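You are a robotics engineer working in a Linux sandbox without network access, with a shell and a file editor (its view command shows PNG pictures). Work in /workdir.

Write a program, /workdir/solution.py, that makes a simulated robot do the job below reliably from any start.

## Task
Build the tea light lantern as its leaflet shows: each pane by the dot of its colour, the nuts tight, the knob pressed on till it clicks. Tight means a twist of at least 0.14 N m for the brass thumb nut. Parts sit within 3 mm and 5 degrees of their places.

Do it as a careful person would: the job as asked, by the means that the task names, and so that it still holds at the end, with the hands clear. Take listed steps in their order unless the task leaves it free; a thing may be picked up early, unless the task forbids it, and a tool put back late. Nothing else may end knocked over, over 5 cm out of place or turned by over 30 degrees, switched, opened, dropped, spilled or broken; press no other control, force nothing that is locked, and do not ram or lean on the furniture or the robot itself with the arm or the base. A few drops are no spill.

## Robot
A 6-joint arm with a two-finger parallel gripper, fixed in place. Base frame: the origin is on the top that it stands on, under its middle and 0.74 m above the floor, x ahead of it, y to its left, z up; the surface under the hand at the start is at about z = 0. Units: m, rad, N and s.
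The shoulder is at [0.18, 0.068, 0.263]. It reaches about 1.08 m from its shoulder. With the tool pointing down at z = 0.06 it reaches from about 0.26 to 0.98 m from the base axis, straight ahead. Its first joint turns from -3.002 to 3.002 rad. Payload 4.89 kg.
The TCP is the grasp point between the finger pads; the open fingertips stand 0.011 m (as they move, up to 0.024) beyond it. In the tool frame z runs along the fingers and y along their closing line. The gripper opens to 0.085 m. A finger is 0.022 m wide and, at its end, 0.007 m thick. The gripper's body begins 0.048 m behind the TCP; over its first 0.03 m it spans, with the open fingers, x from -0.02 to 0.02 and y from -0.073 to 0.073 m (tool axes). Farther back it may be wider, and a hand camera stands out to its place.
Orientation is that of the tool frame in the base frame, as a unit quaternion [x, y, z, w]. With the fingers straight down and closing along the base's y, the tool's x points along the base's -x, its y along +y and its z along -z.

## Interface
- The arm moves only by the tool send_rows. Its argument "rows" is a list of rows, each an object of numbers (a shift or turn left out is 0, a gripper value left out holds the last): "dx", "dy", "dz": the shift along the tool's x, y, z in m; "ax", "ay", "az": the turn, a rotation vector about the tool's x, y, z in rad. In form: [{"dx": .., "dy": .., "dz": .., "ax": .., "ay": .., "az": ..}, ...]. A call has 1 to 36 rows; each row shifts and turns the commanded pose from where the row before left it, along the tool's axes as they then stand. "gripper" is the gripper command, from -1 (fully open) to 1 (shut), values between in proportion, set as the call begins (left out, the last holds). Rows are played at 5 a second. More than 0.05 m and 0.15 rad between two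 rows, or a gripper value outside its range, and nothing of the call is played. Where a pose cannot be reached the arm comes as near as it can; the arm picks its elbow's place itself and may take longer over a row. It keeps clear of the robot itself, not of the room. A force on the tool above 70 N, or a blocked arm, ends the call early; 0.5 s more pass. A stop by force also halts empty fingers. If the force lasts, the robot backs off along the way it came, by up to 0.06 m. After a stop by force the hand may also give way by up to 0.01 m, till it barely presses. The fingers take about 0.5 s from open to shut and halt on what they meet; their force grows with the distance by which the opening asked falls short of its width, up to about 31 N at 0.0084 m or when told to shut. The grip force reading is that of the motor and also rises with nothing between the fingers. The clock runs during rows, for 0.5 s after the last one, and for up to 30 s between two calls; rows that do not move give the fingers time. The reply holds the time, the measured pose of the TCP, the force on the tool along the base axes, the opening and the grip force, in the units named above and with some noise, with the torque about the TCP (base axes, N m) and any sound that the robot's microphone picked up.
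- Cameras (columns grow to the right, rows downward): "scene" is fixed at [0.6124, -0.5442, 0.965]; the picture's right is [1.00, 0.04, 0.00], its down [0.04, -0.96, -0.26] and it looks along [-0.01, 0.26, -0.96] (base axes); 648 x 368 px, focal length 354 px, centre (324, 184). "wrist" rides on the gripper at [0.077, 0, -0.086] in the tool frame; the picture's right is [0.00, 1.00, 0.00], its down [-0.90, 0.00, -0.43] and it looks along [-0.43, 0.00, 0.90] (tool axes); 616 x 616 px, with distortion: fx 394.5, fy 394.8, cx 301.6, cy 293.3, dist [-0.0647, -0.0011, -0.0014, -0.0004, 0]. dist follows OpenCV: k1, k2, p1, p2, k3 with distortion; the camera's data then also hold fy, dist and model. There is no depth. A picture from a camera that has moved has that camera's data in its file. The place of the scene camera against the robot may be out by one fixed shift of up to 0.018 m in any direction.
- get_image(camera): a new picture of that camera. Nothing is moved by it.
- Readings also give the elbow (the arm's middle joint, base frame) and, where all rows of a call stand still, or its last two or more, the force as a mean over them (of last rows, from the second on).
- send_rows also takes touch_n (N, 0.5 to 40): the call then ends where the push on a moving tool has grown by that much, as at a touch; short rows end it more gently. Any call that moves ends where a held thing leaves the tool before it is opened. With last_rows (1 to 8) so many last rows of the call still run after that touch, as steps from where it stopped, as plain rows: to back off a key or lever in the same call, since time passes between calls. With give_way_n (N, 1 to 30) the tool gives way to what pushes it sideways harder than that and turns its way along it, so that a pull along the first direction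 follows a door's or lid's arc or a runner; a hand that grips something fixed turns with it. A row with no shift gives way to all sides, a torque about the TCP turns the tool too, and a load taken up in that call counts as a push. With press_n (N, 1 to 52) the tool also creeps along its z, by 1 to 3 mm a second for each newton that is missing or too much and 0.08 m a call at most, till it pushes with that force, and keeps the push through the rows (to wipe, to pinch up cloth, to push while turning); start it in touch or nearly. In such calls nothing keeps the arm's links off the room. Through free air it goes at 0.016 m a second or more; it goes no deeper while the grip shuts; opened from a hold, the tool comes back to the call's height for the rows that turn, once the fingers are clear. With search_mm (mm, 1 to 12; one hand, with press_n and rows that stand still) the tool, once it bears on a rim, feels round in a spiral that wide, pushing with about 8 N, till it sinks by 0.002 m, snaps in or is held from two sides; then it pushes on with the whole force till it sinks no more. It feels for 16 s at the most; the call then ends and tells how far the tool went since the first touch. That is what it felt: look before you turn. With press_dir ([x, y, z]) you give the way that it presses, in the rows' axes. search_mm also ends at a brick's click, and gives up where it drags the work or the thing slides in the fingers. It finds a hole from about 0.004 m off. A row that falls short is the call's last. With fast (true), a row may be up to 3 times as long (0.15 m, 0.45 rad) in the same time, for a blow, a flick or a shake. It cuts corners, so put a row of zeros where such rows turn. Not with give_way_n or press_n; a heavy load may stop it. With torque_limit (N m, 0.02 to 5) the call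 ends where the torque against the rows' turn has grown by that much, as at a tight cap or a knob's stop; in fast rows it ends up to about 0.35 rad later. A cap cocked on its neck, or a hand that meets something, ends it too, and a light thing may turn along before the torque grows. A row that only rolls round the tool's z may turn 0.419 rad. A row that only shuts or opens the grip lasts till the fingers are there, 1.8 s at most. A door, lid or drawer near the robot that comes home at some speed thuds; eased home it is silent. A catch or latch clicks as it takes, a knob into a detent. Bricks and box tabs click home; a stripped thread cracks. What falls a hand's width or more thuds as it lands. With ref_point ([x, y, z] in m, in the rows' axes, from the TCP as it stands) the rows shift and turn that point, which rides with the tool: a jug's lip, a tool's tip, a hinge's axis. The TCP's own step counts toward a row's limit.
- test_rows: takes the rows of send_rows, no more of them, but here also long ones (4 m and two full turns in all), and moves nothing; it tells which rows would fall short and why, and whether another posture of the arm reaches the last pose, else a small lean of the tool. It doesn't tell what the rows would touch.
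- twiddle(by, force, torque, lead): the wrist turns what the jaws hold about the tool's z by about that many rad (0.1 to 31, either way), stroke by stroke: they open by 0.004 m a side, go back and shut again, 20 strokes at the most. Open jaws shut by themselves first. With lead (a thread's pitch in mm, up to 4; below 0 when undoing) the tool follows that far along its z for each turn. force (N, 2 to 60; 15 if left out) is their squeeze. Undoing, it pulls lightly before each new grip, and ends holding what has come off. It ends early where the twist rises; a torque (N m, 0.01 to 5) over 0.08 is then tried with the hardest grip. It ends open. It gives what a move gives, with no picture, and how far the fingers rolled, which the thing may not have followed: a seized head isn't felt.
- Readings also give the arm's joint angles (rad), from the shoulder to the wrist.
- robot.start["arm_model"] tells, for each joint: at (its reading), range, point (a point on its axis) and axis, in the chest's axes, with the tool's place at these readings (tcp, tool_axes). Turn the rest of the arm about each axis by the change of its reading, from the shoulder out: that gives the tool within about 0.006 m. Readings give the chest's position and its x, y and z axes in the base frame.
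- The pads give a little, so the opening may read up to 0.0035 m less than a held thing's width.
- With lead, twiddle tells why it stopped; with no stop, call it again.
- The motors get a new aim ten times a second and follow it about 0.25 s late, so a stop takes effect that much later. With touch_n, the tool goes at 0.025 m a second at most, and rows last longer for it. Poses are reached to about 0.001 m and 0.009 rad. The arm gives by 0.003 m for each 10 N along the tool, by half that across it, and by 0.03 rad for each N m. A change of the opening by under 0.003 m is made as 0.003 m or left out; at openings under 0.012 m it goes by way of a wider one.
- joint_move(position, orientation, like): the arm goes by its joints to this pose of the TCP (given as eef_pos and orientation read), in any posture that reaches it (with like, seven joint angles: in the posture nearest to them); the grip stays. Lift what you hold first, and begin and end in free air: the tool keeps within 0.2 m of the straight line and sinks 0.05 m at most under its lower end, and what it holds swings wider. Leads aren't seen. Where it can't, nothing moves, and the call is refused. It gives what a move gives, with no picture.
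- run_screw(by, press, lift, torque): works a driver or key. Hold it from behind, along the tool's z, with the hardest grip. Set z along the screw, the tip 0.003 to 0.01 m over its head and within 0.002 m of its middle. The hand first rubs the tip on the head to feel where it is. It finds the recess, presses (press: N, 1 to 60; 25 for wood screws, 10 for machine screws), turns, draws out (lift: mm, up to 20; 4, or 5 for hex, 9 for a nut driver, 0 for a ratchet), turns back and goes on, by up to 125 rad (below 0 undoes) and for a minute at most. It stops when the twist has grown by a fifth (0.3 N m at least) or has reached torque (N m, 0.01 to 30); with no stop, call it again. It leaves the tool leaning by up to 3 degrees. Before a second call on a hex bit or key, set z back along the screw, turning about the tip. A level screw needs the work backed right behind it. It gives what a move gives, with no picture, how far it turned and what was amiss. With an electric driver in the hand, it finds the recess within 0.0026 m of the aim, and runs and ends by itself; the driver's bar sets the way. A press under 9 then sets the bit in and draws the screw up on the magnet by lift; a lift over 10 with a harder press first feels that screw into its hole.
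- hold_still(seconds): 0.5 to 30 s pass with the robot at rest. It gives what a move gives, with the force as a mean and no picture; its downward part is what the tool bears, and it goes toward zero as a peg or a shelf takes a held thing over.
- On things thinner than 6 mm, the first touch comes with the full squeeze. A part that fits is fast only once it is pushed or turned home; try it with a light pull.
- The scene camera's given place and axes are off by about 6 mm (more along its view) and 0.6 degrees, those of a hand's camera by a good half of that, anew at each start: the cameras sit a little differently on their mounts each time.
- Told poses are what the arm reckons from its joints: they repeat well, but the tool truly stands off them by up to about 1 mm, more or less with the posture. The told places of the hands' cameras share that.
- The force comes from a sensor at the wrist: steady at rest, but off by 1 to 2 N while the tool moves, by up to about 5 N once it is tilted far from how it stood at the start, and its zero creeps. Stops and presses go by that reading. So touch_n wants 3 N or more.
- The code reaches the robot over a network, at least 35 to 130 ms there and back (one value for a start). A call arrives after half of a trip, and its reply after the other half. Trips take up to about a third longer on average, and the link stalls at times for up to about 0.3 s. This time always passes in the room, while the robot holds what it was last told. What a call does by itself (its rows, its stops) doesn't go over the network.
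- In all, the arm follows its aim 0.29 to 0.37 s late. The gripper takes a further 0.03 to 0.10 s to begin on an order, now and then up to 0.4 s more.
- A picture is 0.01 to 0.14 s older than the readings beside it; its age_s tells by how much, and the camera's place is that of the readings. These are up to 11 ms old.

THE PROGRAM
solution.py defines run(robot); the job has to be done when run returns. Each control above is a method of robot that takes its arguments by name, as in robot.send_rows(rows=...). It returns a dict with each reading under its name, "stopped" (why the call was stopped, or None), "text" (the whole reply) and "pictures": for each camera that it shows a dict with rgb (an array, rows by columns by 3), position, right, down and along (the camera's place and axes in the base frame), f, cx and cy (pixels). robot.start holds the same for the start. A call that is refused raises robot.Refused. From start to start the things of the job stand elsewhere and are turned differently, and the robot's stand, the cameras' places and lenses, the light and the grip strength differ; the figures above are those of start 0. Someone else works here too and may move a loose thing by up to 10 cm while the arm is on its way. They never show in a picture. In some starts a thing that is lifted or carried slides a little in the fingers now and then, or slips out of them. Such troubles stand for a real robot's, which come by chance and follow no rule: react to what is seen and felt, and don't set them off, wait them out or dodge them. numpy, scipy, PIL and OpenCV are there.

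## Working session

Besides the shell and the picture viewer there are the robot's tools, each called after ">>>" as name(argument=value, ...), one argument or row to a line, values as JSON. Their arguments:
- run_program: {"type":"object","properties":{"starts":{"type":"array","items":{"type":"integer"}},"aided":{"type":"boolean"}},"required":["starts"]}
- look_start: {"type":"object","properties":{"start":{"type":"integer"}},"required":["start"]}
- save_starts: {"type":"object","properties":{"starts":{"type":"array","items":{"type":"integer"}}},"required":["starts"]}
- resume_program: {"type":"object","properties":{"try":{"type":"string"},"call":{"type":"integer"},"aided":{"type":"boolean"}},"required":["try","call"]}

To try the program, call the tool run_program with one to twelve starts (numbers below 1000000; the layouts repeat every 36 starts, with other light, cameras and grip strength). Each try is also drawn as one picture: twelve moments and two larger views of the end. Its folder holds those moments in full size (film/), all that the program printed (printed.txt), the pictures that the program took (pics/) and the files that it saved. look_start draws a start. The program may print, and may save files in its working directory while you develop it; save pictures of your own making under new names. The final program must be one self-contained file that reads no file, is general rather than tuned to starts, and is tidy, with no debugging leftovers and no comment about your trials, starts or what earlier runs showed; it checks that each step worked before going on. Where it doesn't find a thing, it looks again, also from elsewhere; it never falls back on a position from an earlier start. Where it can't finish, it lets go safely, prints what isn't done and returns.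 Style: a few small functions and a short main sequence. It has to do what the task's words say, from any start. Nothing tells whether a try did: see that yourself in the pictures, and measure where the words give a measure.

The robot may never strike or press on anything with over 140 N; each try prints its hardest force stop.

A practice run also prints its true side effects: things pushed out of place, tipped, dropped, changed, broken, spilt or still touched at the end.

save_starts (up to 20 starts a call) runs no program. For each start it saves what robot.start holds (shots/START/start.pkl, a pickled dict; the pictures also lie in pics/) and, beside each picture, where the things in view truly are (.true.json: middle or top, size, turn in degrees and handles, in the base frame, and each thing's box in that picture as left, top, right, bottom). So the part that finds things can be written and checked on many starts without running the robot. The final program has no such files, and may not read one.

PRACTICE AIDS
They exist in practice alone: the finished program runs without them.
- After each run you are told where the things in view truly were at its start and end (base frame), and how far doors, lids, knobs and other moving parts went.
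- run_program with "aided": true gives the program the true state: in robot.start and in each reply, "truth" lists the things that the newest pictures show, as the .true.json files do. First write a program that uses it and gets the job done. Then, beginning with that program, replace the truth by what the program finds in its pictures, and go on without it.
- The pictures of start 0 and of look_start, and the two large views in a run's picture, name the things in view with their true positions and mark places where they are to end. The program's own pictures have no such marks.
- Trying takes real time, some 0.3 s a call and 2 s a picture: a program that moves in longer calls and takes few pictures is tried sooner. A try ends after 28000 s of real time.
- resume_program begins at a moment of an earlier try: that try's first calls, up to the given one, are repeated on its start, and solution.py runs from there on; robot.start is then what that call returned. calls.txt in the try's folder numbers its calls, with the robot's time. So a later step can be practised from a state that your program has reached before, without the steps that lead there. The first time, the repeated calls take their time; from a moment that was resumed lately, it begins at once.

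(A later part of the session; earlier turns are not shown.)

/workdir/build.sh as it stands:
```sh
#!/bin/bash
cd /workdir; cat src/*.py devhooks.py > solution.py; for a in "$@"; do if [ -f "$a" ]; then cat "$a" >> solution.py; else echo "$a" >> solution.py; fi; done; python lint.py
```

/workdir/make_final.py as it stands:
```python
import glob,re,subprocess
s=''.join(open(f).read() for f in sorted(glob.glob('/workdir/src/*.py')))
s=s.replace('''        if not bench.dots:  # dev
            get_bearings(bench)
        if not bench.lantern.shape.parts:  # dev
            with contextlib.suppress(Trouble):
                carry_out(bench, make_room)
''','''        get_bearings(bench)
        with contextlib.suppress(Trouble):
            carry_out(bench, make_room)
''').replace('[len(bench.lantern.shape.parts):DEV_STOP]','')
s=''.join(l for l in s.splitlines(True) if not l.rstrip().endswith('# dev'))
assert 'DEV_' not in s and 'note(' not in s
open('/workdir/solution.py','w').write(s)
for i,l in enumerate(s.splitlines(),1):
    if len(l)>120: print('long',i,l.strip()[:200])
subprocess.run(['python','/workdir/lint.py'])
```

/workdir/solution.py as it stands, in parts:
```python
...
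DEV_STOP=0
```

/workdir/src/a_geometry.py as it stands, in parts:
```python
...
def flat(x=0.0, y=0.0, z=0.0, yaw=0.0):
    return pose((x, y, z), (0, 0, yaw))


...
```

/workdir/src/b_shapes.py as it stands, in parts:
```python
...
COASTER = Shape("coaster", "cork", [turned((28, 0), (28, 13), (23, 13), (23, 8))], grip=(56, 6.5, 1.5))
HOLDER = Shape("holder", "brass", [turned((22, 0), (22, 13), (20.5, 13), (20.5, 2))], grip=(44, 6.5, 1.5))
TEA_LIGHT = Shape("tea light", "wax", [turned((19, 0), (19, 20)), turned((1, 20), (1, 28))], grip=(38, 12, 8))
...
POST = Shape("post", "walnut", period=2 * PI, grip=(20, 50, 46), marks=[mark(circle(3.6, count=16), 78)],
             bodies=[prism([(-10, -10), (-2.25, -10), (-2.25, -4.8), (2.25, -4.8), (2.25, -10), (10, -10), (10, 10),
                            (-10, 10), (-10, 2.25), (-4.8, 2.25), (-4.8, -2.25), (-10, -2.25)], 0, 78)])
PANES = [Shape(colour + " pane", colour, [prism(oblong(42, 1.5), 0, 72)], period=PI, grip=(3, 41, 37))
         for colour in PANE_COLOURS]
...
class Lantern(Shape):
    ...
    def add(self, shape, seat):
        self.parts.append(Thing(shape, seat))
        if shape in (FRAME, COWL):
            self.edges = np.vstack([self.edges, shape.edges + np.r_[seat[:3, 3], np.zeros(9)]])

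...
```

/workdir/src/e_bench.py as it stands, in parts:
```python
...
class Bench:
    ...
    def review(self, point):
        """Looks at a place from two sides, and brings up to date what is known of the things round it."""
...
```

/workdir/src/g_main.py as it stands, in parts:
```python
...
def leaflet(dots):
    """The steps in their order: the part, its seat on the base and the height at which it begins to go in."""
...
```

>>> run_program(
  starts=[151],
)

```text
start 151: the program ran to its end; ended at 88 s after 63 calls; force stops 0; side effects: none; picture: runs/060_start151/film.png
truly, at the start (base frame, m): slate lantern base middle [0.667, -0.357, 0.056], turned -53.0 degrees; cork coaster middle [0.374, -0.38, 0.007], turned 46.0 degrees; tea light holder middle [0.473, -0.426, 0.007], turned -161.0 degrees; white tea light middle [0.677, -0.151, 0.014], turned 157.0 degrees; grooved post middle [0.552, -0.267, 0.039], turned 173.0 degrees; grooved post middle [0.489, -0.012, 0.039], turned -32.0 degrees; grooved post middle [0.535, -0.184, 0.039], turned -148.0 degrees; grooved post middle [0.402, -0.174, 0.039], turned -140.0 degrees; red pane middle [0.97, -0.463, 0.042], turned -43.0 degrees; yellow pane middle [0.913, -0.524, 0.042], turned -43.0 degrees; green pane middle [0.998, -0.434, 0.042], turned -43.0 degrees; blue pane middle [0.94, -0.495, 0.042], turned -43.0 degrees; top frame middle [0.578, -0.091, 0.017], turned -45.0 degrees; copper vent cowl middle [0.761, -0.238, 0.025], turned -45.0 degrees; brass thumb nut middle [0.771, -0.512, 0.009], turned 30.0 degrees; brass thumb nut middle [0.775, -0.443, 0.009], turned -60.0 degrees
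truly, at the end (base frame, m): slate lantern base middle [0.667, -0.357, 0.056], turned -53.0 degrees; cork coaster middle [0.374, -0.38, 0.007], turned 46.0 degrees; tea light holder middle [0.473, -0.426, 0.007], turned -161.0 degrees; white tea light middle [0.677, -0.151, 0.014], turned 157.0 degrees; grooved post middle [0.552, -0.267, 0.039], turned 173.0 degrees; grooved post middle [0.489, -0.012, 0.039], turned -32.0 degrees; grooved post middle [0.535, -0.184, 0.039], turned -148.0 degrees; grooved post middle [0.402, -0.174, 0.039], turned -140.0 degrees; red pane middle [0.97, -0.463, 0.042], turned -43.0 degrees; yellow pane middle [0.913, -0.524, 0.042], turned -43.0 degrees; green pane middle [0.998, -0.434, 0.042], turned -43.0 degrees; blue pane middle [0.94, -0.495, 0.042], turned -43.0 degrees; top frame middle [0.578, -0.091, 0.017], turned -45.0 degrees; copper vent cowl middle [0.761, -0.238, 0.025], turned -45.0 degrees; brass thumb nut middle [0.771, -0.512, 0.009], turned 30.0 degrees; brass thumb nut middle [0.775, -0.443, 0.009], turned -60.0 degrees
The lantern is built.
```

```bash
cd /workdir && cat > x151.py <<'E'
DEV_RESUME='/workdir/runs/060_start151/cp_00.pkl'; DEV_STOP=11
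_db=dev_begin
def dev_begin(b):
    _db(b)
    for s,seat,_ in leaflet(b.dots)[:9]: b.lantern.shape.add(s,seat)
    b.loose=[t for t in b.loose if t.shape not in (COASTER,HOLDER,TEA_LIGHT,POST,*PANES[:3])]
    b.origin=flat(998,-434,6)
    b.review(np.array([950,-410,0.]))
E
./build.sh x151.py
```

```text
unused []
```

>>> resume_program(
  try="055_start151",
  call=467,
)

```text
start 151: the program ran to its end; ended at 964 s after 144 calls; force stops 0; side effects: none; picture: runs/061_start151/film.png
truly, at the start (base frame, m): slate lantern base middle [0.667, -0.357, 0.056], turned -53.0 degrees; cork coaster middle [0.374, -0.38, 0.007], turned 46.0 degrees; tea light holder middle [0.473, -0.426, 0.007], turned -161.0 degrees; white tea light middle [0.677, -0.151, 0.014], turned 157.0 degrees; grooved post middle [0.552, -0.267, 0.039], turned 173.0 degrees; grooved post middle [0.489, -0.012, 0.039], turned -32.0 degrees; grooved post middle [0.535, -0.184, 0.039], turned -148.0 degrees; grooved post middle [0.402, -0.174, 0.039], turned -140.0 degrees; red pane middle [0.97, -0.463, 0.042], turned -43.0 degrees; yellow pane middle [0.913, -0.524, 0.042], turned -43.0 degrees; green pane middle [0.998, -0.434, 0.042], turned -43.0 degrees; blue pane middle [0.94, -0.495, 0.042], turned -43.0 degrees; top frame middle [0.578, -0.091, 0.017], turned -45.0 degrees; copper vent cowl middle [0.761, -0.238, 0.025], turned -45.0 degrees; brass thumb nut middle [0.771, -0.512, 0.009], turned 30.0 degrees; brass thumb nut middle [0.775, -0.443, 0.009], turned -60.0 degrees
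truly, at the end (base frame, m): slate lantern base middle [0.667, -0.358, 0.056], turned -52.0 degrees; cork coaster middle [0.668, -0.358, 0.023], turned 53.0 degrees; tea light holder middle [0.668, -0.358, 0.032], turned -153.0 degrees; white tea light middle [0.667, -0.357, 0.042], turned 105.0 degrees; grooved post middle [0.675, -0.29, 0.056], turned 38.0 degrees; grooved post middle [0.735, -0.366, 0.056], turned -52.0 degrees; grooved post middle [0.6, -0.35, 0.056], turned 130.0 degrees; grooved post middle [0.659, -0.426, 0.056], turned -143.0 degrees; red pane middle [0.63, -0.387, 0.057], turned -52.0 degrees; yellow pane middle [0.697, -0.395, 0.057], turned 38.0 degrees; green pane middle [0.706, -0.328, 0.057], turned -52.0 degrees; blue pane middle [0.638, -0.319, 0.057], turned 38.0 degrees; top frame middle [0.578, -0.091, 0.017], turned -45.0 degrees; copper vent cowl middle [0.761, -0.238, 0.025], turned -45.0 degrees; brass thumb nut middle [0.771, -0.512, 0.009], turned 30.0 degrees; brass thumb nut middle [0.775, -0.443, 0.009], turned -60.0 degrees
The lantern is built.
```

```bash
cd /workdir && grep -v "lower\|stop \|miss" runs/061_start151/log.txt | cut -c1-330 | head -50
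```

```text
 703 RESUME /workdir/runs/060_start151/cp_00.pkl 1048.98
 708   see blue pane [-0.43 -1.46 -0.18] [-1.98 0.01 0.20] 0.64 1.00
 708 candidates green pane t0 [ 698. -390.   28.] 0.47; green pane t90 [ 702. -388.   26.] 0.47; green pane t0 [ 698. -392.   26.] 0.47; green pane t0 [ 693. -394.   30.] 0.46; green pane t90 [ 704. -375.   30.] 0.45; green pane t90 [ 704. -382.   39.] 0.42; green pane t90 [ 704. -386.   28.] 0.41; green pane t0 [ 965. -388.    
 731 candidates
 731     no view of [968.3 -385.3 41.9] 220 -1.98
 731     no view of [968.3 -385.3 41.9] 220 -1.34
 731     no view of [968.3 -385.3 41.9] 220 -0.86
 735     no view of [968.3 -385.3 41.9] 220 0.82
 738 candidates green pane t0 [ 995. -419.    6.] 0.25;
 738   aslant green pane 0 [972.5 -409.1 27.2] 18.32 0.44
 738     no view of [983.0 -414.8 48.0] 220 -2.00
 738     no view of [983.0 -414.8 48.0] 220 -1.36
 738     no view of [983.0 -414.8 48.0] 220 -0.88
 757     no view of [983.0 -414.8 48.0] 220 0.80
 760 candidates green pane t0 [ 961. -398.   20.] 0.27; green pane t0 [ 964. -407.    6.] 0.25; green pane t90 [ 945. -403.   20.] 0.25;
 760   aslant green pane 90 [960.1 -400.7 22.4] 18.81 0.68
 760   aslant green pane 0 [979.9 -424.8 41.9] 45.29 0.40
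 760 accept green pane 90 [960.1 -400.7 22.4] 139.50 0.64
 760 CHECKPOINT 9 real 623.49 cpu 68.65 MB 234
 760 grasp green pane 90 [950.2 -404.7 76.5] posture [-0.57 0.26 71.8] lean 39.17 way 3 opening 21 hold x 30.34
 797   see green pane [-2.81 3.81 1.12] [3.92 0.19 -0.57] 0.38 0.89
 808   closed 3 0.00 3.10 25.70
 808   hold moved [-55.2 0.42 4.25] [-0.01 90.0 0.17] 0.54
 809 touch down green pane 0 [472.6 -216.9 0.00] lean 36.20
 832   squared up [4.63 0.00 64.7]
 834   seat [48.0 0.00 20.5] -90.00
 837   lantern [-0.32 -0.24 0.00] 0.58 0.53
 845   lantern [-0.14 -0.11 0.00] 0.02 0.52
 871   top 0.39
 874   left [-0.41 -0.53 0.00] 0.63 True
 874 CHECKPOINT 10 real 709.64 cpu 71.34 MB 234
 874 grasp blue pane 0 [924.6 -482.2 69.0] posture [-0.65 0.13 23.4] lean 24.54 way 3 opening 21 hold x 7.30
 882   see blue pane [-1.20 3.58 0.32] [1.63 -0.10 1.35] 0.69 0.89
 894   closed 3 0.00 2.80 25.90
 894   hold moved [0.00 -0.72 0.00] [0.23 -0.00 -0.07] 0.42
 896 touch down blue pane 0 [468.6 -287.9 0.00] lean 23.76
 917   squared up [-0.56 -0.00 64.2]
 919   seat [0.00 48.0 20.5] -0.00
 922   lantern [-0.12 -0.20 0.00] 0.02 0.53
 927   lantern [-0.17 0.05 0.00] -0.07 0.58
 958   top 0.39
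 961   left [-1.35 -0.64 0.00] 0.68 True
 961 CHECKPOINT 11 real 793.61 cpu 73.97 MB 234
```

```bash
cd /workdir && python make_final.py && cp solution.py old/solution_v61.py && mkdir -p old/v61 && cp src/*.py old/v61/
```

```text
unused []
```

>>> run_program(
  starts=[152,153,154,155,156,157,159,160,161,162,163,187],
)

```text
start 152: the program ran to its end; ended at 1442 s after 664 calls; force stops 0; side effects: none; picture: runs/062_start152/film.png
truly, at the start (base frame, m): slate lantern base middle [0.629, -0.255, 0.056], turned -45.0 degrees; cork coaster middle [0.377, -0.299, 0.007], turned -100.0 degrees; tea light holder middle [0.583, -0.439, 0.007], turned -97.0 degrees; white tea light middle [0.618, -0.065, 0.014], turned -121.0 degrees; grooved post middle [0.561, -0.126, 0.039], turned -30.0 degrees; grooved post middle [0.524, -0.099, 0.039], turned 99.0 degrees; grooved post middle [0.468, -0.061, 0.039], turned -103.0 degrees; grooved post middle [0.403, -0.162, 0.039], turned 153.0 degrees; red pane middle [0.85, -0.418, 0.042], turned -51.0 degrees; yellow pane middle [0.785, -0.47, 0.042], turned -51.0 degrees; green pane middle [0.882, -0.393, 0.042], turned -51.0 degrees; blue pane middle [0.816, -0.445, 0.042], turned -51.0 degrees; top frame middle [0.525, 0.037, 0.017], turned -50.0 degrees; copper vent cowl middle [0.715, -0.148, 0.025], turned -38.0 degrees; brass thumb nut middle [0.692, -0.536, 0.009], turned 59.0 degrees; brass thumb nut middle [0.687, -0.414, 0.009], turned 131.0 degrees
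truly, at the end (base frame, m): slate lantern base middle [0.629, -0.254, 0.056], turned -44.0 degrees; grooved post middle [0.629, -0.186, 0.056], turned 45.0 degrees; grooved post middle [0.562, -0.255, 0.056], turned 136.0 degrees; grooved post middle [0.63, -0.322, 0.056], turned -134.0 degrees; red pane middle [0.596, -0.289, 0.057], turned -44.0 degrees; blue pane middle [0.595, -0.221, 0.057], turned 46.0 degrees; top frame middle [0.63, -0.254, 0.1], turned -44.0 degrees; copper vent cowl middle [0.629, -0.254, 0.123], turned -68.0 degrees; brass thumb nut middle [0.697, -0.254, 0.114], turned 40.0 degrees; brass thumb nut middle [0.63, -0.322, 0.114], turned 80.0 degrees; brass thumb nut middle [0.629, -0.186, 0.114], turned 25.0 degrees; brass thumb nut middle [0.561, -0.255, 0.114], turned -155.0 degrees; wooden knob middle [0.629, -0.254, 0.153], turned -84.0 degrees; lantern leaflet middle [0.808, 0.018, 0.133], turned -43.0 degrees; pane rack middle [0.833, -0.432, 0.01], turned -51.0 degrees; frame rest middle [0.525, 0.038, 0.006], turned -50.0 degrees
The lantern is built.

start 153: the program ran to its end; ended at 1645 s after 731 calls; force stops 0; side effects: none; picture: runs/062_start153/film.png
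truly, at the start (base frame, m): slate lantern base middle [0.325, 0.711, 0.056], turned 46.0 degrees; cork coaster middle [0.314, 0.472, 0.007], turned 136.0 degrees; tea light holder middle [0.115, 0.641, 0.007], turned 159.0 degrees; white tea light middle [0.194, 0.605, 0.014], turned -77.0 degrees; grooved post middle [0.228, 0.415, 0.039], turned 67.0 degrees; grooved post middle [0.241, 0.567, 0.039], turned -116.0 degrees; grooved post middle [0.365, 0.597, 0.039], turned -151.0 degrees; grooved post middle [0.1, 0.741, 0.039], turned 66.0 degrees; red pane middle [0.55, 0.846, 0.042], turned 35.0 degrees; yellow pane middle [0.598, 0.777, 0.042], turned 35.0 degrees; green pane middle [0.528, 0.879, 0.042], turned 35.0 degrees; blue pane middle [0.575, 0.81, 0.042], turned 35.0 degrees; top frame middle [0.043, 0.55, 0.017], turned 40.0 degrees; copper vent cowl middle [0.19, 0.791, 0.025], turned 43.0 degrees; brass thumb nut middle [0.5, 0.696, 0.009], turned 26.0 degrees; brass thumb nut middle [0.473, 0.763, 0.009], turned 143.0 degrees
truly, at the end (base frame, m): slate lantern base middle [0.324, 0.708, 0.056], turned 45.0 degrees; grooved post middle [0.393, 0.709, 0.056], turned -45.0 degrees; red pane middle [0.358, 0.674, 0.057], turned 45.0 degrees; top frame middle [0.325, 0.709, 0.1], turned 45.0 degrees; copper vent cowl middle [0.325, 0.708, 0.123], turned -1.0 degrees; brass thumb nut middle [0.256, 0.708, 0.114], turned 17.0 degrees; brass thumb nut middle [0.324, 0.776, 0.114], turned 99.0 degrees; brass thumb nut middle [0.392, 0.709, 0.114], turned 58.0 degrees; brass thumb nut middle [0.325, 0.64, 0.114], turned -152.0 degrees; wooden knob middle [0.325, 0.708, 0.153], turned -73.0 degrees; lantern leaflet middle [0.097, 0.929, 0.133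], turned 47.0 degrees; pane rack middle [0.563, 0.828, 0.01], turned 35.0 degrees; frame rest middle [0.043, 0.55, 0.006], turned 40.0 degrees
The lantern is built.

start 154: the program ran to its end; ended at 1606 s after 746 calls; force stops 0; side effects: none; picture: runs/062_start154/film.png
truly, at the start (base frame, m): slate lantern base middle [0.486, -0.198, 0.056], turned 152.0 degrees; cork coaster middle [0.358, -0.04, 0.007], turned 96.0 degrees; tea light holder middle [0.305, -0.19, 0.007], turned 126.0 degrees; white tea light middle [0.64, -0.081, 0.014], turned 110.0 degrees; grooved post middle [0.717, -0.09, 0.039], turned 11.0 degrees; grooved post middle [0.33, -0.113, 0.039], turned 107.0 degrees; grooved post middle [0.658, -0.214, 0.039], turned -140.0 degrees; grooved post middle [0.444, -0.028, 0.039], turned -137.0 degrees; red pane middle [0.797, -0.383, 0.042], turned -46.0 degrees; yellow pane middle [0.737, -0.441, 0.042], turned -46.0 degrees; green pane middle [0.826, -0.355, 0.042], turned -46.0 degrees; blue pane middle [0.766, -0.413, 0.042], turned -46.0 degrees; top frame middle [0.502, 0.043, 0.017], turned -43.0 degrees; copper vent cowl middle [0.788, -0.212, 0.025], turned -51.0 degrees; brass thumb nut middle [0.632, -0.469, 0.009], turned -158.0 degrees; brass thumb nut middle [0.698, -0.298, 0.009], turned -168.0 degrees
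truly, at the end (base frame, m): slate lantern base middle [0.483, -0.196, 0.056], turned 151.0 degrees; cork coaster middle [0.483, -0.195, 0.023], turned 52.0 degrees; grooved post middle [0.418, -0.214, 0.056], turned 152.0 degrees; grooved post middle [0.503, -0.261, 0.056], turned -119.0 degrees; grooved post middle [0.465, -0.13, 0.056], turned 61.0 degrees; yellow pane middle [0.442, -0.172, 0.057], turned -119.0 degrees; green pane middle [0.461, -0.238, 0.057], turned -28.0 degrees; top frame middle [0.483, -0.196, 0.1], turned -29.0 degrees; copper vent cowl middle [0.483, -0.196, 0.123], turned -63.0 degrees; brass thumb nut middle [0.418, -0.215, 0.114], turned -154.0 degrees; brass thumb nut middle [0.502, -0.261, 0.114], turned -141.0 degrees; brass thumb nut middle [0.464, -0.13, 0.114], turned -27.0 degrees; brass thumb nut middle [0.548, -0.177, 0.114], turned -48.0 degrees; wooden knob middle [0.483, -0.196, 0.153], turned -97.0 degrees; frame rest middle [0.502, 0.043, 0.006], turned -43.0 degrees; wick pin middle [0.312, 0.103, 0.064], turned -45.0 degrees
Trying again: the holder slipped out of the fingers.
Trying again: the post has slid in the fingers.
Trying again: the post slipped out of the fingers.
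The lantern is built.

start 155: the program ran to its end; ended at 2315 s after 1226 calls; force stops 0; side effects: none; picture: runs/062_start155/film.png
truly, at the start (base frame, m): slate lantern base middle [0.7, -0.396, 0.056], turned -45.0 degrees; cork coaster middle [0.513, -0.44, 0.007], turned -57.0 degrees; tea light holder middle [0.558, -0.515, 0.007], turned 161.0 degrees; white tea light middle [0.665, -0.222, 0.014], turned -2.0 degrees; grooved post middle [0.522, -0.073, 0.039], turned -28.0 degrees; grooved post middle [0.448, -0.331, 0.039], turned -16.0 degrees; grooved post middle [0.542, -0.244, 0.039], turned -36.0 degrees; grooved post middle [0.731, -0.177, 0.039], turned 6.0 degrees; red pane middle [0.931, -0.528, 0.042], turned -37.0 degrees; yellow pane middle [0.88, -0.594, 0.042], turned -37.0 degrees; green pane middle [0.955, -0.496, 0.042], turned -37.0 degrees; blue pane middle [0.904, -0.563, 0.042], turned -37.0 degrees; top frame middle [0.603, -0.132, 0.017], turned -46.0 degrees; copper vent cowl middle [0.754, -0.261, 0.025], turned -34.0 degrees; brass thumb nut middle [0.757, -0.588, 0.009], turned 49.0 degrees; brass thumb nut middle [0.839, -0.483, 0.009], turned -56.0 degrees
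truly, at the end (base frame, m): slate lantern base middle [0.698, -0.395, 0.056], turned -45.0 degrees; grooved post middle [0.699, -0.463, 0.056], turned -135.0 degrees; grooved post middle [0.631, -0.395, 0.056], turned 134.0 degrees; grooved post middle [0.699, -0.327, 0.056], turned 46.0 degrees; red pane middle [0.665, -0.43, 0.057], turned -45.0 degrees; blue pane middle [0.665, -0.361, 0.057], turned 45.0 degrees; top frame middle [0.698, -0.395, 0.1], turned -46.0 degrees; copper vent cowl middle [0.698, -0.396, 0.123], turned -95.0 degrees; brass thumb nut middle [0.631, -0.395, 0.114], turned 43.0 degrees; brass thumb nut middle [0.766, -0.395, 0.114], turned -3.0 degrees; brass thumb nut middle [0.698, -0.327, 0.114], turned 16.0 degrees; brass thumb nut middle [0.698, -0.463, 0.114], turned 108.0 degrees; wooden knob middle [0.698, -0.396, 0.153], turned 152.0 degrees; lantern leaflet middle [0.923, -0.17, 0.133], turned -42.0 degrees; pane rack middle [0.918, -0.545, 0.01], turned -37.0 degrees; frame rest middle [0.604, -0.131, 0.006], turned -47.0 degrees
Trying again: the blue pane slipped out of the fingers.
Trying again: the blue pane slipped out of the fingers.
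Trying again: no grasp of the blue pane suits its place.
Trying again: the blue pane slipped out of the fingers.
Trying again: the blue pane slipped out of the fingers.
Trying again: the nut has gone from its place.
Trying again: the nut slipped out of the fingers.
The lantern is built.

start 156: the program ran to its end; ended at 1505 s after 719 calls; force stops 0; side effects: none; picture: runs/062_start156/film.png
truly, at the start (base frame, m): slate lantern base middle [0.665, -0.235, 0.056], turned -49.0 degrees; cork coaster middle [0.254, -0.197, 0.007], turned 95.0 degrees; tea light holder middle [0.76, -0.136, 0.007], turned 135.0 degrees; white tea light middle [0.682, -0.083, 0.014], turned -129.0 degrees; grooved post middle [0.559, -0.14, 0.039], turned 95.0 degrees; grooved post middle [0.571, -0.419, 0.039], turned 88.0 degrees; grooved post middle [0.37, -0.208, 0.039], turned -37.0 degrees; grooved post middle [0.389, -0.133, 0.039], turned -159.0 degrees; red pane middle [0.845, -0.412, 0.042], turned -44.0 degrees; yellow pane middle [0.787, -0.473, 0.042], turned -44.0 degrees; green pane middle [0.872, -0.383, 0.042], turned -44.0 degrees; blue pane middle [0.814, -0.444, 0.042], turned -44.0 degrees; top frame middle [0.515, -0.019, 0.017], turned -55.0 degrees; copper vent cowl middle [0.501, -0.315, 0.025], turned -53.0 degrees; brass thumb nut middle [0.579, -0.508, 0.009], turned -137.0 degrees; brass thumb nut middle [0.69, -0.424, 0.009], turned 7.0 degrees
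truly, at the end (base frame, m): slate lantern base middle [0.664, -0.233, 0.056], turned -49.0 degrees; grooved post middle [0.668, -0.165, 0.056], turned 39.0 degrees; grooved post middle [0.596, -0.228, 0.056], turned 132.0 degrees; grooved post middle [0.659, -0.301, 0.056], turned -140.0 degrees; red pane middle [0.628, -0.265, 0.057], turned -49.0 degrees; blue pane middle [0.631, -0.197, 0.057], turned 41.0 degrees; top frame middle [0.664, -0.234, 0.1], turned -49.0 degrees; copper vent cowl middle [0.664, -0.233, 0.123], turned -132.0 degrees; brass thumb nut middle [0.731, -0.238, 0.114], turned -141.0 degrees; brass thumb nut middle [0.659, -0.301, 0.114], turned -13.0 degrees; brass thumb nut middle [0.596, -0.228, 0.114], turned -6.0 degrees; brass thumb nut middle [0.668, -0.166, 0.114], turned -129.0 degrees; wooden knob middle [0.664, -0.233, 0.153], turned -97.0 degrees; lantern leaflet middle [0.845, -0.019, 0.133], turned -47.0 degrees; pane rack middle [0.83, -0.428, 0.01], turned -44.0 degrees; frame rest middle [0.515, -0.019, 0.006], turned -55.0 degrees
Trying again: the frame slipped out of the fingers.
The lantern is built.

start 157: the program ran to its end; ended at 1597 s after 735 calls; force stops 0; side effects: none; picture: runs/062_start157/film.png
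truly, at the start (base frame, m): slate lantern base middle [0.548, -0.402, 0.056], turned 41.0 degrees; cork coaster middle [0.366, -0.348, 0.007], turned 33.0 degrees; tea light holder middle [0.373, -0.001, 0.007], turned -127.0 degrees; white tea light middle [0.702, -0.159, 0.014], turned 123.0 degrees; grooved post middle [0.604, -0.226, 0.039], turned -44.0 degrees; grooved post middle [0.329, -0.192, 0.039], turned 26.0 degrees; grooved post middle [0.495, -0.306, 0.039], turned -145.0 degrees; grooved post middle [0.381, -0.128, 0.039], turned 52.0 degrees; red pane middle [0.831, -0.461, 0.042], turned -43.0 degrees; yellow pane middle [0.774, -0.522, 0.042], turned -43.0 degrees; green pane middle [0.858, -0.432, 0.042], turned -43.0 degrees; blue pane middle [0.801, -0.493, 0.042], turned -43.0 degrees; top frame middle [0.511, -0.021, 0.017], turned -41.0 degrees; copper vent cowl middle [0.463, -0.162, 0.025], turned 21.0 degrees; brass thumb nut middle [0.639, -0.466, 0.009], turned -16.0 degrees; brass thumb nut middle [0.638, -0.343, 0.009], turned -33.0 degrees
truly, at the end (base frame, m): slate lantern base middle [0.545, -0.402, 0.056], turned 42.0 degrees; grooved post middle [0.477, -0.399, 0.056], turned 130.0 degrees; grooved post middle [0.542, -0.47, 0.056], turned -136.0 degrees; blue pane middle [0.509, -0.434, 0.057], turned -48.0 degrees; top frame middle [0.545, -0.402, 0.1], turned -48.0 degrees; copper vent cowl middle [0.545, -0.402, 0.123], turned -42.0 degrees; brass thumb nut middle [0.542, -0.47, 0.114], turned 143.0 degrees; brass thumb nut middle [0.549, -0.334, 0.114], turned -113.0 degrees; brass thumb nut middle [0.477, -0.399, 0.114], turned 65.0 degrees; brass thumb nut middle [0.613, -0.406, 0.114], turned -51.0 degrees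; wooden knob middle [0.545, -0.402, 0.153], turned -178.0 degrees; pane rack middle [0.815, -0.478, 0.01], turned -43.0 degrees
The lantern is built.

start 159: the program ran to its end; ended at 3069 s after 1267 calls; force stops 0; side effects: none; picture: runs/062_start159/film.png
truly, at the start (base frame, m): slate lantern base middle [0.771, -0.32, 0.056], turned 39.0 degrees; cork coaster middle [0.596, -0.46, 0.007], turned -16.0 degrees; tea light holder middle [0.602, -0.273, 0.007], turned -83.0 degrees; white tea light middle [0.637, -0.176, 0.014], turned 35.0 degrees; grooved post middle [0.398, -0.276, 0.039], turned 44.0 degrees; grooved post middle [0.397, -0.095, 0.039], turned -91.0 degrees; grooved post middle [0.564, -0.131, 0.039], turned 130.0 degrees; grooved post middle [0.45, -0.284, 0.039], turned 157.0 degrees; red pane middle [0.987, -0.41, 0.042], turned -54.0 degrees; yellow pane middle [0.919, -0.459, 0.042], turned -54.0 degrees; green pane middle [1.019, -0.387, 0.042], turned -54.0 degrees; blue pane middle [0.951, -0.436, 0.042], turned -54.0 degrees; top frame middle [0.602, -0.026, 0.017], turned -42.0 degrees; copper vent cowl middle [0.528, -0.378, 0.025], turned -156.0 degrees; brass thumb nut middle [0.674, -0.496, 0.009], turned -143.0 degrees; brass thumb nut middle [0.754, -0.501, 0.009], turned 103.0 degrees
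truly, at the end (base frame, m): slate lantern base middle [0.769, -0.317, 0.056], turned 40.0 degrees; grooved post middle [0.837, -0.324, 0.056], turned 40.0 degrees; grooved post middle [0.763, -0.385, 0.056], turned -140.0 degrees; grooved post middle [0.775, -0.249, 0.056], turned 41.0 degrees; grooved post middle [0.701, -0.31, 0.056], turned 129.0 degrees; red pane middle [0.801, -0.354, 0.057], turned 40.0 degrees; green pane middle [0.739, -0.279, 0.057], turned 39.0 degrees; blue pane middle [0.732, -0.347, 0.057], turned 130.0 degrees; top frame middle [0.769, -0.317, 0.1], turned -51.0 degrees; copper vent cowl middle [0.769, -0.317, 0.123], turned -156.0 degrees; brass thumb nut middle [0.702, -0.311, 0.114], turned -163.0 degrees; brass thumb nut middle [0.837, -0.323, 0.114], turned -118.0 degrees; brass thumb nut middle [0.763, -0.385, 0.114], turned 179.0 degrees; brass thumb nut middle [0.776, -0.249, 0.114], turned -55.0 degrees; wooden knob middle [0.913, -0.296, 0.013], turned 60.0 degrees; lantern leaflet middle [0.925, -0.1, 0.133], turned -45.0 degrees
Trying again: the post slipped out of the fingers.
Trying again: the nut has gone from its place.
Trying again: the nut slipped out of the fingers.
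Trying again: the nut slipped out of the fingers.
Trying again: the cowl slipped out of the fingers.
Trying again: the knob has gone from its place.
Trying again: the knob has gone from its place.
Trying again: the knob has gone from its place.
Trying again: the knob has gone from its place.
Trying again: the knob has gone from its place.
Trying again: the knob has gone from its place.
Not done: the knob has gone from its place, so the lantern has only 17 of its parts.

start 160: the program ran to its end; ended at 1624 s after 751 calls; force stops 0; side effects: none; picture: runs/062_start160/film.png
truly, at the start (base frame, m): slate lantern base middle [0.635, -0.329, 0.056], turned -47.0 degrees; cork coaster middle [0.478, -0.386, 0.007], turned 42.0 degrees; tea light holder middle [0.566, -0.527, 0.007], turned 7.0 degrees; white tea light middle [0.668, -0.149, 0.014], turned 36.0 degrees; grooved post middle [0.489, -0.231, 0.039], turned 49.0 degrees; grooved post middle [0.37, -0.284, 0.039], turned 157.0 degrees; grooved post middle [0.543, -0.235, 0.039], turned 140.0 degrees; grooved post middle [0.457, -0.164, 0.039], turned 110.0 degrees; red pane middle [0.862, -0.501, 0.042], turned -45.0 degrees; yellow pane middle [0.803, -0.56, 0.042], turned -45.0 degrees; green pane middle [0.891, -0.473, 0.042], turned -45.0 degrees; blue pane middle [0.831, -0.532, 0.042], turned -45.0 degrees; top frame middle [0.571, -0.04, 0.017], turned -22.0 degrees; copper vent cowl middle [0.753, -0.257, 0.025], turned -57.0 degrees; brass thumb nut middle [0.665, -0.464, 0.009], turned 50.0 degrees; brass thumb nut middle [0.774, -0.456, 0.009], turned 125.0 degrees
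truly, at the end (base frame, m): slate lantern base middle [0.631, -0.327, 0.056], turned -47.0 degrees; grooved post middle [0.564, -0.324, 0.056], turned 133.0 degrees; grooved post middle [0.629, -0.395, 0.056], turned -138.0 degrees; grooved post middle [0.634, -0.259, 0.056], turned 43.0 degrees; red pane middle [0.597, -0.36, 0.057], turned -47.0 degrees; blue pane middle [0.599, -0.291, 0.057], turned 43.0 degrees; top frame middle [0.631, -0.327, 0.1], turned -47.0 degrees; copper vent cowl middle [0.631, -0.326, 0.123], turned -59.0 degrees; brass thumb nut middle [0.699, -0.33, 0.114], turned 40.0 degrees; brass thumb nut middle [0.629, -0.395, 0.114], turned 62.0 degrees; brass thumb nut middle [0.563, -0.324, 0.114], turned -132.0 degrees; brass thumb nut middle [0.634, -0.259, 0.114], turned -99.0 degrees; wooden knob middle [0.631, -0.326, 0.153], turned 21.0 degrees; lantern leaflet middle [0.9, -0.168, 0.133], turned -42.0 degrees; pane rack middle [0.846, -0.517, 0.01], turned -45.0 degrees; frame rest middle [0.571, -0.04, 0.006], turned -22.0 degrees
Trying again: the nut slipped out of the fingers.
Trying again: the coaster has gone from its place.
The lantern is built.

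start 161: the program ran to its end; ended at 1540 s after 692 calls; force stops 0; side effects: none; picture: runs/062_start161/film.png
truly, at the start (base frame, m): slate lantern base middle [0.553, -0.254, 0.056], turned -45.0 degrees; cork coaster middle [0.274, -0.238, 0.007], turned 94.0 degrees; tea light holder middle [0.459, -0.151, 0.007], turned 108.0 degrees; white tea light middle [0.513, -0.103, 0.014], turned -16.0 degrees; grooved post middle [0.554, -0.064, 0.039], turned -110.0 degrees; grooved post middle [0.358, -0.061, 0.039], turned 105.0 degrees; grooved post middle [0.406, -0.121, 0.039], turned 103.0 degrees; grooved post middle [0.297, -0.092, 0.039], turned 140.0 degrees; red pane middle [0.823, -0.308, 0.042], turned -48.0 degrees; yellow pane middle [0.761, -0.364, 0.042], turned -48.0 degrees; green pane middle [0.853, -0.281, 0.042], turned -48.0 degrees; blue pane middle [0.791, -0.337, 0.042], turned -48.0 degrees; top frame middle [0.472, 0.016, 0.017], turned -45.0 degrees; copper vent cowl middle [0.64, -0.116, 0.025], turned -51.0 degrees; brass thumb nut middle [0.646, -0.404, 0.009], turned 94.0 degrees; brass thumb nut middle [0.674, -0.346, 0.009], turned 96.0 degrees
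truly, at the end (base frame, m): slate lantern base middle [0.552, -0.252, 0.056], turned -45.0 degrees; grooved post middle [0.551, -0.184, 0.056], turned 44.0 degrees; grooved post middle [0.552, -0.32, 0.056], turned -138.0 degrees; grooved post middle [0.484, -0.251, 0.056], turned 136.0 degrees; red pane middle [0.518, -0.285, 0.057], turned -45.0 degrees; top frame middle [0.551, -0.251, 0.1], turned -45.0 degrees; copper vent cowl middle [0.551, -0.252, 0.123], turned -171.0 degrees; brass thumb nut middle [0.484, -0.252, 0.114], turned 46.0 degrees; brass thumb nut middle [0.552, -0.184, 0.114], turned -139.0 degrees; brass thumb nut middle [0.552, -0.32, 0.114], turned 74.0 degrees; brass thumb nut middle [0.62, -0.252, 0.114], turned 12.0 degrees; wooden knob middle [0.551, -0.252, 0.153], turned -95.0 degrees; pane rack middle [0.807, -0.323, 0.01], turned -48.0 degrees; lantern leaflet middle [0.703, 0.052, 0.133], turned -43.0 degrees; frame rest middle [0.473, 0.016, 0.006], turned -45.0 degrees
Trying again: the holder has gone from its place.
The lantern is built.

start 162: the program ran to its end; ended at 1707 s after 734 calls; force stops 0; side effects: none; picture: runs/062_start162/film.png
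truly, at the start (base frame, m): slate lantern base middle [0.629, -0.255, 0.056], turned -45.0 degrees; cork coaster middle [0.671, -0.444, 0.007], turned -62.0 degrees; tea light holder middle [0.455, -0.243, 0.007], turned -53.0 degrees; white tea light middle [0.641, -0.037, 0.014], turned -52.0 degrees; grooved post middle [0.6, -0.074, 0.039], turned -60.0 degrees; grooved post middle [0.471, -0.08, 0.039], turned -160.0 degrees; grooved post middle [0.574, -0.132, 0.039], turned 50.0 degrees; grooved post middle [0.442, -0.027, 0.039], turned 142.0 degrees; red pane middle [0.794, -0.487, 0.042], turned -46.0 degrees; yellow pane middle [0.734, -0.545, 0.042], turned -46.0 degrees; green pane middle [0.823, -0.459, 0.042], turned -46.0 degrees; blue pane middle [0.763, -0.517, 0.042], turned -46.0 degrees; top frame middle [0.532, 0.017, 0.017], turned -40.0 degrees; copper vent cowl middle [0.687, -0.122, 0.025], turned 126.0 degrees; brass thumb nut middle [0.507, -0.437, 0.009], turned -45.0 degrees; brass thumb nut middle [0.71, -0.355, 0.009], turned 104.0 degrees
truly, at the end (base frame, m): slate lantern base middle [0.628, -0.253, 0.056], turned -45.0 degrees; grooved post middle [0.56, -0.252, 0.056], turned 134.0 degrees; grooved post middle [0.627, -0.32, 0.056], turned -135.0 degrees; grooved post middle [0.628, -0.185, 0.056], turned 46.0 degrees; red pane middle [0.593, -0.286, 0.057], turned -46.0 degrees; blue pane middle [0.595, -0.218, 0.057], turned 44.0 degrees; top frame middle [0.628, -0.253, 0.1], turned -45.0 degrees; copper vent cowl middle [0.629, -0.253, 0.123], turned 80.0 degrees; brass thumb nut middle [0.56, -0.252, 0.114], turned -50.0 degrees; brass thumb nut middle [0.696, -0.253, 0.114], turned 43.0 degrees; brass thumb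 nut middle [0.628, -0.185, 0.114], turned -168.0 degrees; brass thumb nut middle [0.627, -0.32, 0.114], turned 111.0 degrees; wooden knob middle [0.629, -0.253, 0.153], turned -118.0 degrees; lantern leaflet middle [0.86, -0.044, 0.133], turned -44.0 degrees; frame rest middle [0.532, 0.017, 0.006], turned -41.0 degrees; pane rack middle [0.777, -0.503, 0.01], turned -47.0 degrees
The lantern is built.

start 163: the program ran to its end; ended at 1520 s after 712 calls; force stops 0; side effects: none; picture: runs/062_start163/film.png
truly, at the start (base frame, m): slate lantern base middle [0.494, -0.333, 0.056], turned 34.0 degrees; cork coaster middle [0.455, -0.139, 0.007], turned 138.0 degrees; tea light holder middle [0.733, -0.333, 0.007], turned -27.0 degrees; white tea light middle [0.496, -0.05, 0.014], turned -52.0 degrees; grooved post middle [0.526, -0.202, 0.039], turned 60.0 degrees; grooved post middle [0.565, 0.018, 0.039], turned -48.0 degrees; grooved post middle [0.369, -0.06, 0.039], turned 119.0 degrees; grooved post middle [0.623, -0.211, 0.039], turned 158.0 degrees; red pane middle [0.796, -0.414, 0.042], turned -43.0 degrees; yellow pane middle [0.739, -0.475, 0.042], turned -43.0 degrees; green pane middle [0.823, -0.384, 0.042], turned -43.0 degrees; blue pane middle [0.766, -0.446, 0.042], turned -43.0 degrees; top frame middle [0.484, 0.088, 0.017], turned -37.0 degrees; copper vent cowl middle [0.649, -0.104, 0.025], turned -35.0 degrees; brass thumb nut middle [0.65, -0.409, 0.009], turned -26.0 degrees; brass thumb nut middle [0.656, -0.305, 0.009], turned -28.0 degrees
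truly, at the end (base frame, m): slate lantern base middle [0.494, -0.33, 0.056], turned 36.0 degrees; top frame middle [0.494, -0.329, 0.1], turned -144.0 degrees; copper vent cowl middle [0.495, -0.329, 0.123], turned -105.0 degrees; brass thumb nut middle [0.483, -0.397, 0.114], turned 64.0 degrees; brass thumb nut middle [0.427, -0.319, 0.114], turned -59.0 degrees; brass thumb nut middle [0.505, -0.263, 0.114], turned -87.0 degrees; brass thumb nut middle [0.561, -0.341, 0.114], turned -137.0 degrees; wooden knob middle [0.495, -0.329, 0.153], turned -106.0 degrees; pane rack middle [0.781, -0.43, 0.01], turned -43.0 degrees
The lantern is built.

start 187: the program ran to its end; ended at 1550 s after 732 calls; force stops 0; side effects: none; picture: runs/062_start187/film.png
truly, at the start (base frame, m): slate lantern base middle [0.667, -0.357, 0.056], turned -53.0 degrees; cork coaster middle [0.374, -0.38, 0.007], turned 46.0 degrees; tea light holder middle [0.473, -0.426, 0.007], turned -161.0 degrees; white tea light middle [0.677, -0.151, 0.014], turned 157.0 degrees; grooved post middle [0.552, -0.267, 0.039], turned 173.0 degrees; grooved post middle [0.489, -0.012, 0.039], turned -32.0 degrees; grooved post middle [0.535, -0.184, 0.039], turned -148.0 degrees; grooved post middle [0.402, -0.174, 0.039], turned -140.0 degrees; red pane middle [0.97, -0.463, 0.042], turned -43.0 degrees; yellow pane middle [0.913, -0.524, 0.042], turned -43.0 degrees; green pane middle [0.998, -0.434, 0.042], turned -43.0 degrees; blue pane middle [0.94, -0.495, 0.042], turned -43.0 degrees; top frame middle [0.578, -0.091, 0.017], turned -45.0 degrees; copper vent cowl middle [0.761, -0.238, 0.025], turned -45.0 degrees; brass thumb nut middle [0.771,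 -0.512, 0.009], turned 30.0 degrees; brass thumb nut middle [0.775, -0.443, 0.009], turned -60.0 degrees
truly, at the end (base frame, m): slate lantern base middle [0.665, -0.354, 0.056], turned -53.0 degrees; grooved post middle [0.674, -0.287, 0.056], turned 39.0 degrees; grooved post middle [0.598, -0.345, 0.056], turned 127.0 degrees; grooved post middle [0.655, -0.422, 0.056], turned -144.0 degrees; red pane middle [0.627, -0.382, 0.057], turned -53.0 degrees; blue pane middle [0.636, -0.316, 0.057], turned 37.0 degrees; top frame middle [0.665, -0.354, 0.1], turned -53.0 degrees; copper vent cowl middle [0.664, -0.354, 0.123], turned -84.0 degrees; brass thumb nut middle [0.732, -0.363, 0.114], turned 9.0 degrees; brass thumb nut middle [0.655, -0.421, 0.114], turned -21.0 degrees; brass thumb nut middle [0.597, -0.345, 0.114], turned 68.0 degrees; brass thumb nut middle [0.674, -0.287, 0.114], turned -14.0 degrees; wooden knob middle [0.664, -0.354, 0.153], turned -105.0 degrees; lantern leaflet middle [0.884, -0.126, 0.133], turned -46.0 degrees; frame rest middle [0.579, -0.09, 0.006], turned -45.0 degrees; pane rack middle [0.957, -0.478, 0.01], turned -43.0 degrees
The lantern is built.
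```

```bash
cd /workdir && ls && ls runs | tail -20 && cat ps.py && cat chk.py && cmp solution.py old/solution_v61.py && wc -l src/*
```

```text
__pycache__
build.sh
cal0.py
chk.py
cols.pkl
dev.py
devhooks.py
dims.py
drops.py
e1.py
e10.py
e11.py
e12.py
e13.py
e14.py
e15.py
e16.py
e17.py
e18.py
e19.py
e2.py
e20.py
e21.py
e22.py
e23.py
e24.py
e25.py
e26.py
e27.py
e28.py
e29.py
e3.py
e30.py
e31.py
e32.py
e33.py
e34.py
e35.py
e36.py
e37.py
e38.py
e39.py
e4.py
e40.py
e41.py
e42.py
e43.py
e5.py
e6.py
e7.py
e8.py
e9.py
ed.py
ed1.py
fl.sh
geo.py
grooves.pkl
lib0.py
lint.py
make_final.py
mont.py
mounts.pkl
old
panes.pkl
pics
ps.py
runs
shots
shows.py
slips.py
sm.sh
solution.py
src
start0
t1.py
t2.py
tab.py
tr.py
v
vis0.py
vw.py
x1.py
x103.py
x151.py
x90.py
x_drop.py
x_drop2.py
x_drop3.py
x_drop4.py
x_flip.py
x_fresh.py
x_nut.py
x_nut2.py
055_start151
055_start158
056_start144
057_start144
058_start144
059_start144
060_start151
061_start151
062_start152
062_start153
062_start154
062_start155
062_start156
062_start157
062_start159
062_start160
062_start161
062_start162
062_start163
062_start187
"""ps.py run t0 t1 [size cols]: sheet of wrist pictures between two robot times"""
import sys,glob,cv2,numpy as np
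d='runs/'+sys.argv[1]; t0,t1=map(float,sys.argv[2:4]); S=int(sys.argv[4]) if len(sys.argv)>4 else 220; C=int(sys.argv[5]) if len(sys.argv)>5 else 7
calls=[l.split() for l in open(d+'/calls.txt')]; g=[c for c in calls if c[-1]=='get_image']
fs=sorted(glob.glob(d+'/pics/*_wrist.png'),key=lambda f:int(f.split('/')[-1].split('_')[0])); fs=fs[len(fs)-len(g):] if len(fs)>=len(g) else fs; g=g[len(g)-len(fs):]
ims=[]
for c,f in zip(g,fs):
    if t0<=float(c[1])<=t1:
        im=cv2.resize(cv2.imread(f),(S,S),interpolation=cv2.INTER_AREA); im=(255*(im/255.)**.75).astype(np.uint8); cv2.putText(im,'c%s t%.0f'%(c[0],float(c[1])),(3,14),0,.5,(0,0,255),1); ims.append(im)
print(len(ims))
while len(ims)%C: ims.append(ims[0]*0)
cv2.imwrite('v/a.png',np.vstack([np.hstack(ims[i:i+C]) for i in range(0,len(ims),C)]))
import sys,glob,cv2,json,numpy as np
ims=[]
def amount(f):
    P=json.load(open(f[:-4]+'.json'))
    h=cv2.cvtColor(cv2.imread(f),cv2.COLOR_BGR2HSV).astype(int); H,S=h[...,0],h[...,1]
    return min((((H<4)|(H>170))&(S>120)).sum(),((H>50)&(H<85)&(S>110)).sum(),((H>21)&(H<32)&(S>190)).sum())
for d in sorted(glob.glob('runs/%s_start*'%sys.argv[1])):
    if len(sys.argv)>2 and d[-3:] not in sys.argv[2:]: continue
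    calls=[l.split()[-1] for l in open(d+'/calls.txt')]
    fs=sorted(glob.glob(d+'/pics/*_wrist.png'),key=lambda f:int(f.split('/')[-1].split('_')[0]))
    if 'twiddle' not in calls: continue
    n=calls[:calls.index('twiddle')].count('get_image')
    f=next((f for f in fs[n-11::-1] if abs(json.load(open(f[:-4]+'.json'))['position'][2]-.2635)<.005 and amount(f)>300),fs[n-11])
    im=cv2.resize(cv2.imread(f)[60:460],(385,250),interpolation=cv2.INTER_AREA); im=(255*(im/255.)**.7).astype(np.uint8); cv2.putText(im,d[-3:],(3,18),0,.7,(0,255,0),2); ims.append(im)
while len(ims)%4: ims.append(ims[0]*0)
cv2.imwrite('v/a.png',np.vstack([np.hstack(ims[i:i+4]) for i in range(0,len(ims),4)]))
   97 src/a_geometry.py
  230 src/b_shapes.py
  123 src/c_arm.py
  408 src/d_vision.py
  319 src/e_bench.py
  490 src/f_work.py
  148 src/g_main.py
 1815 total
```

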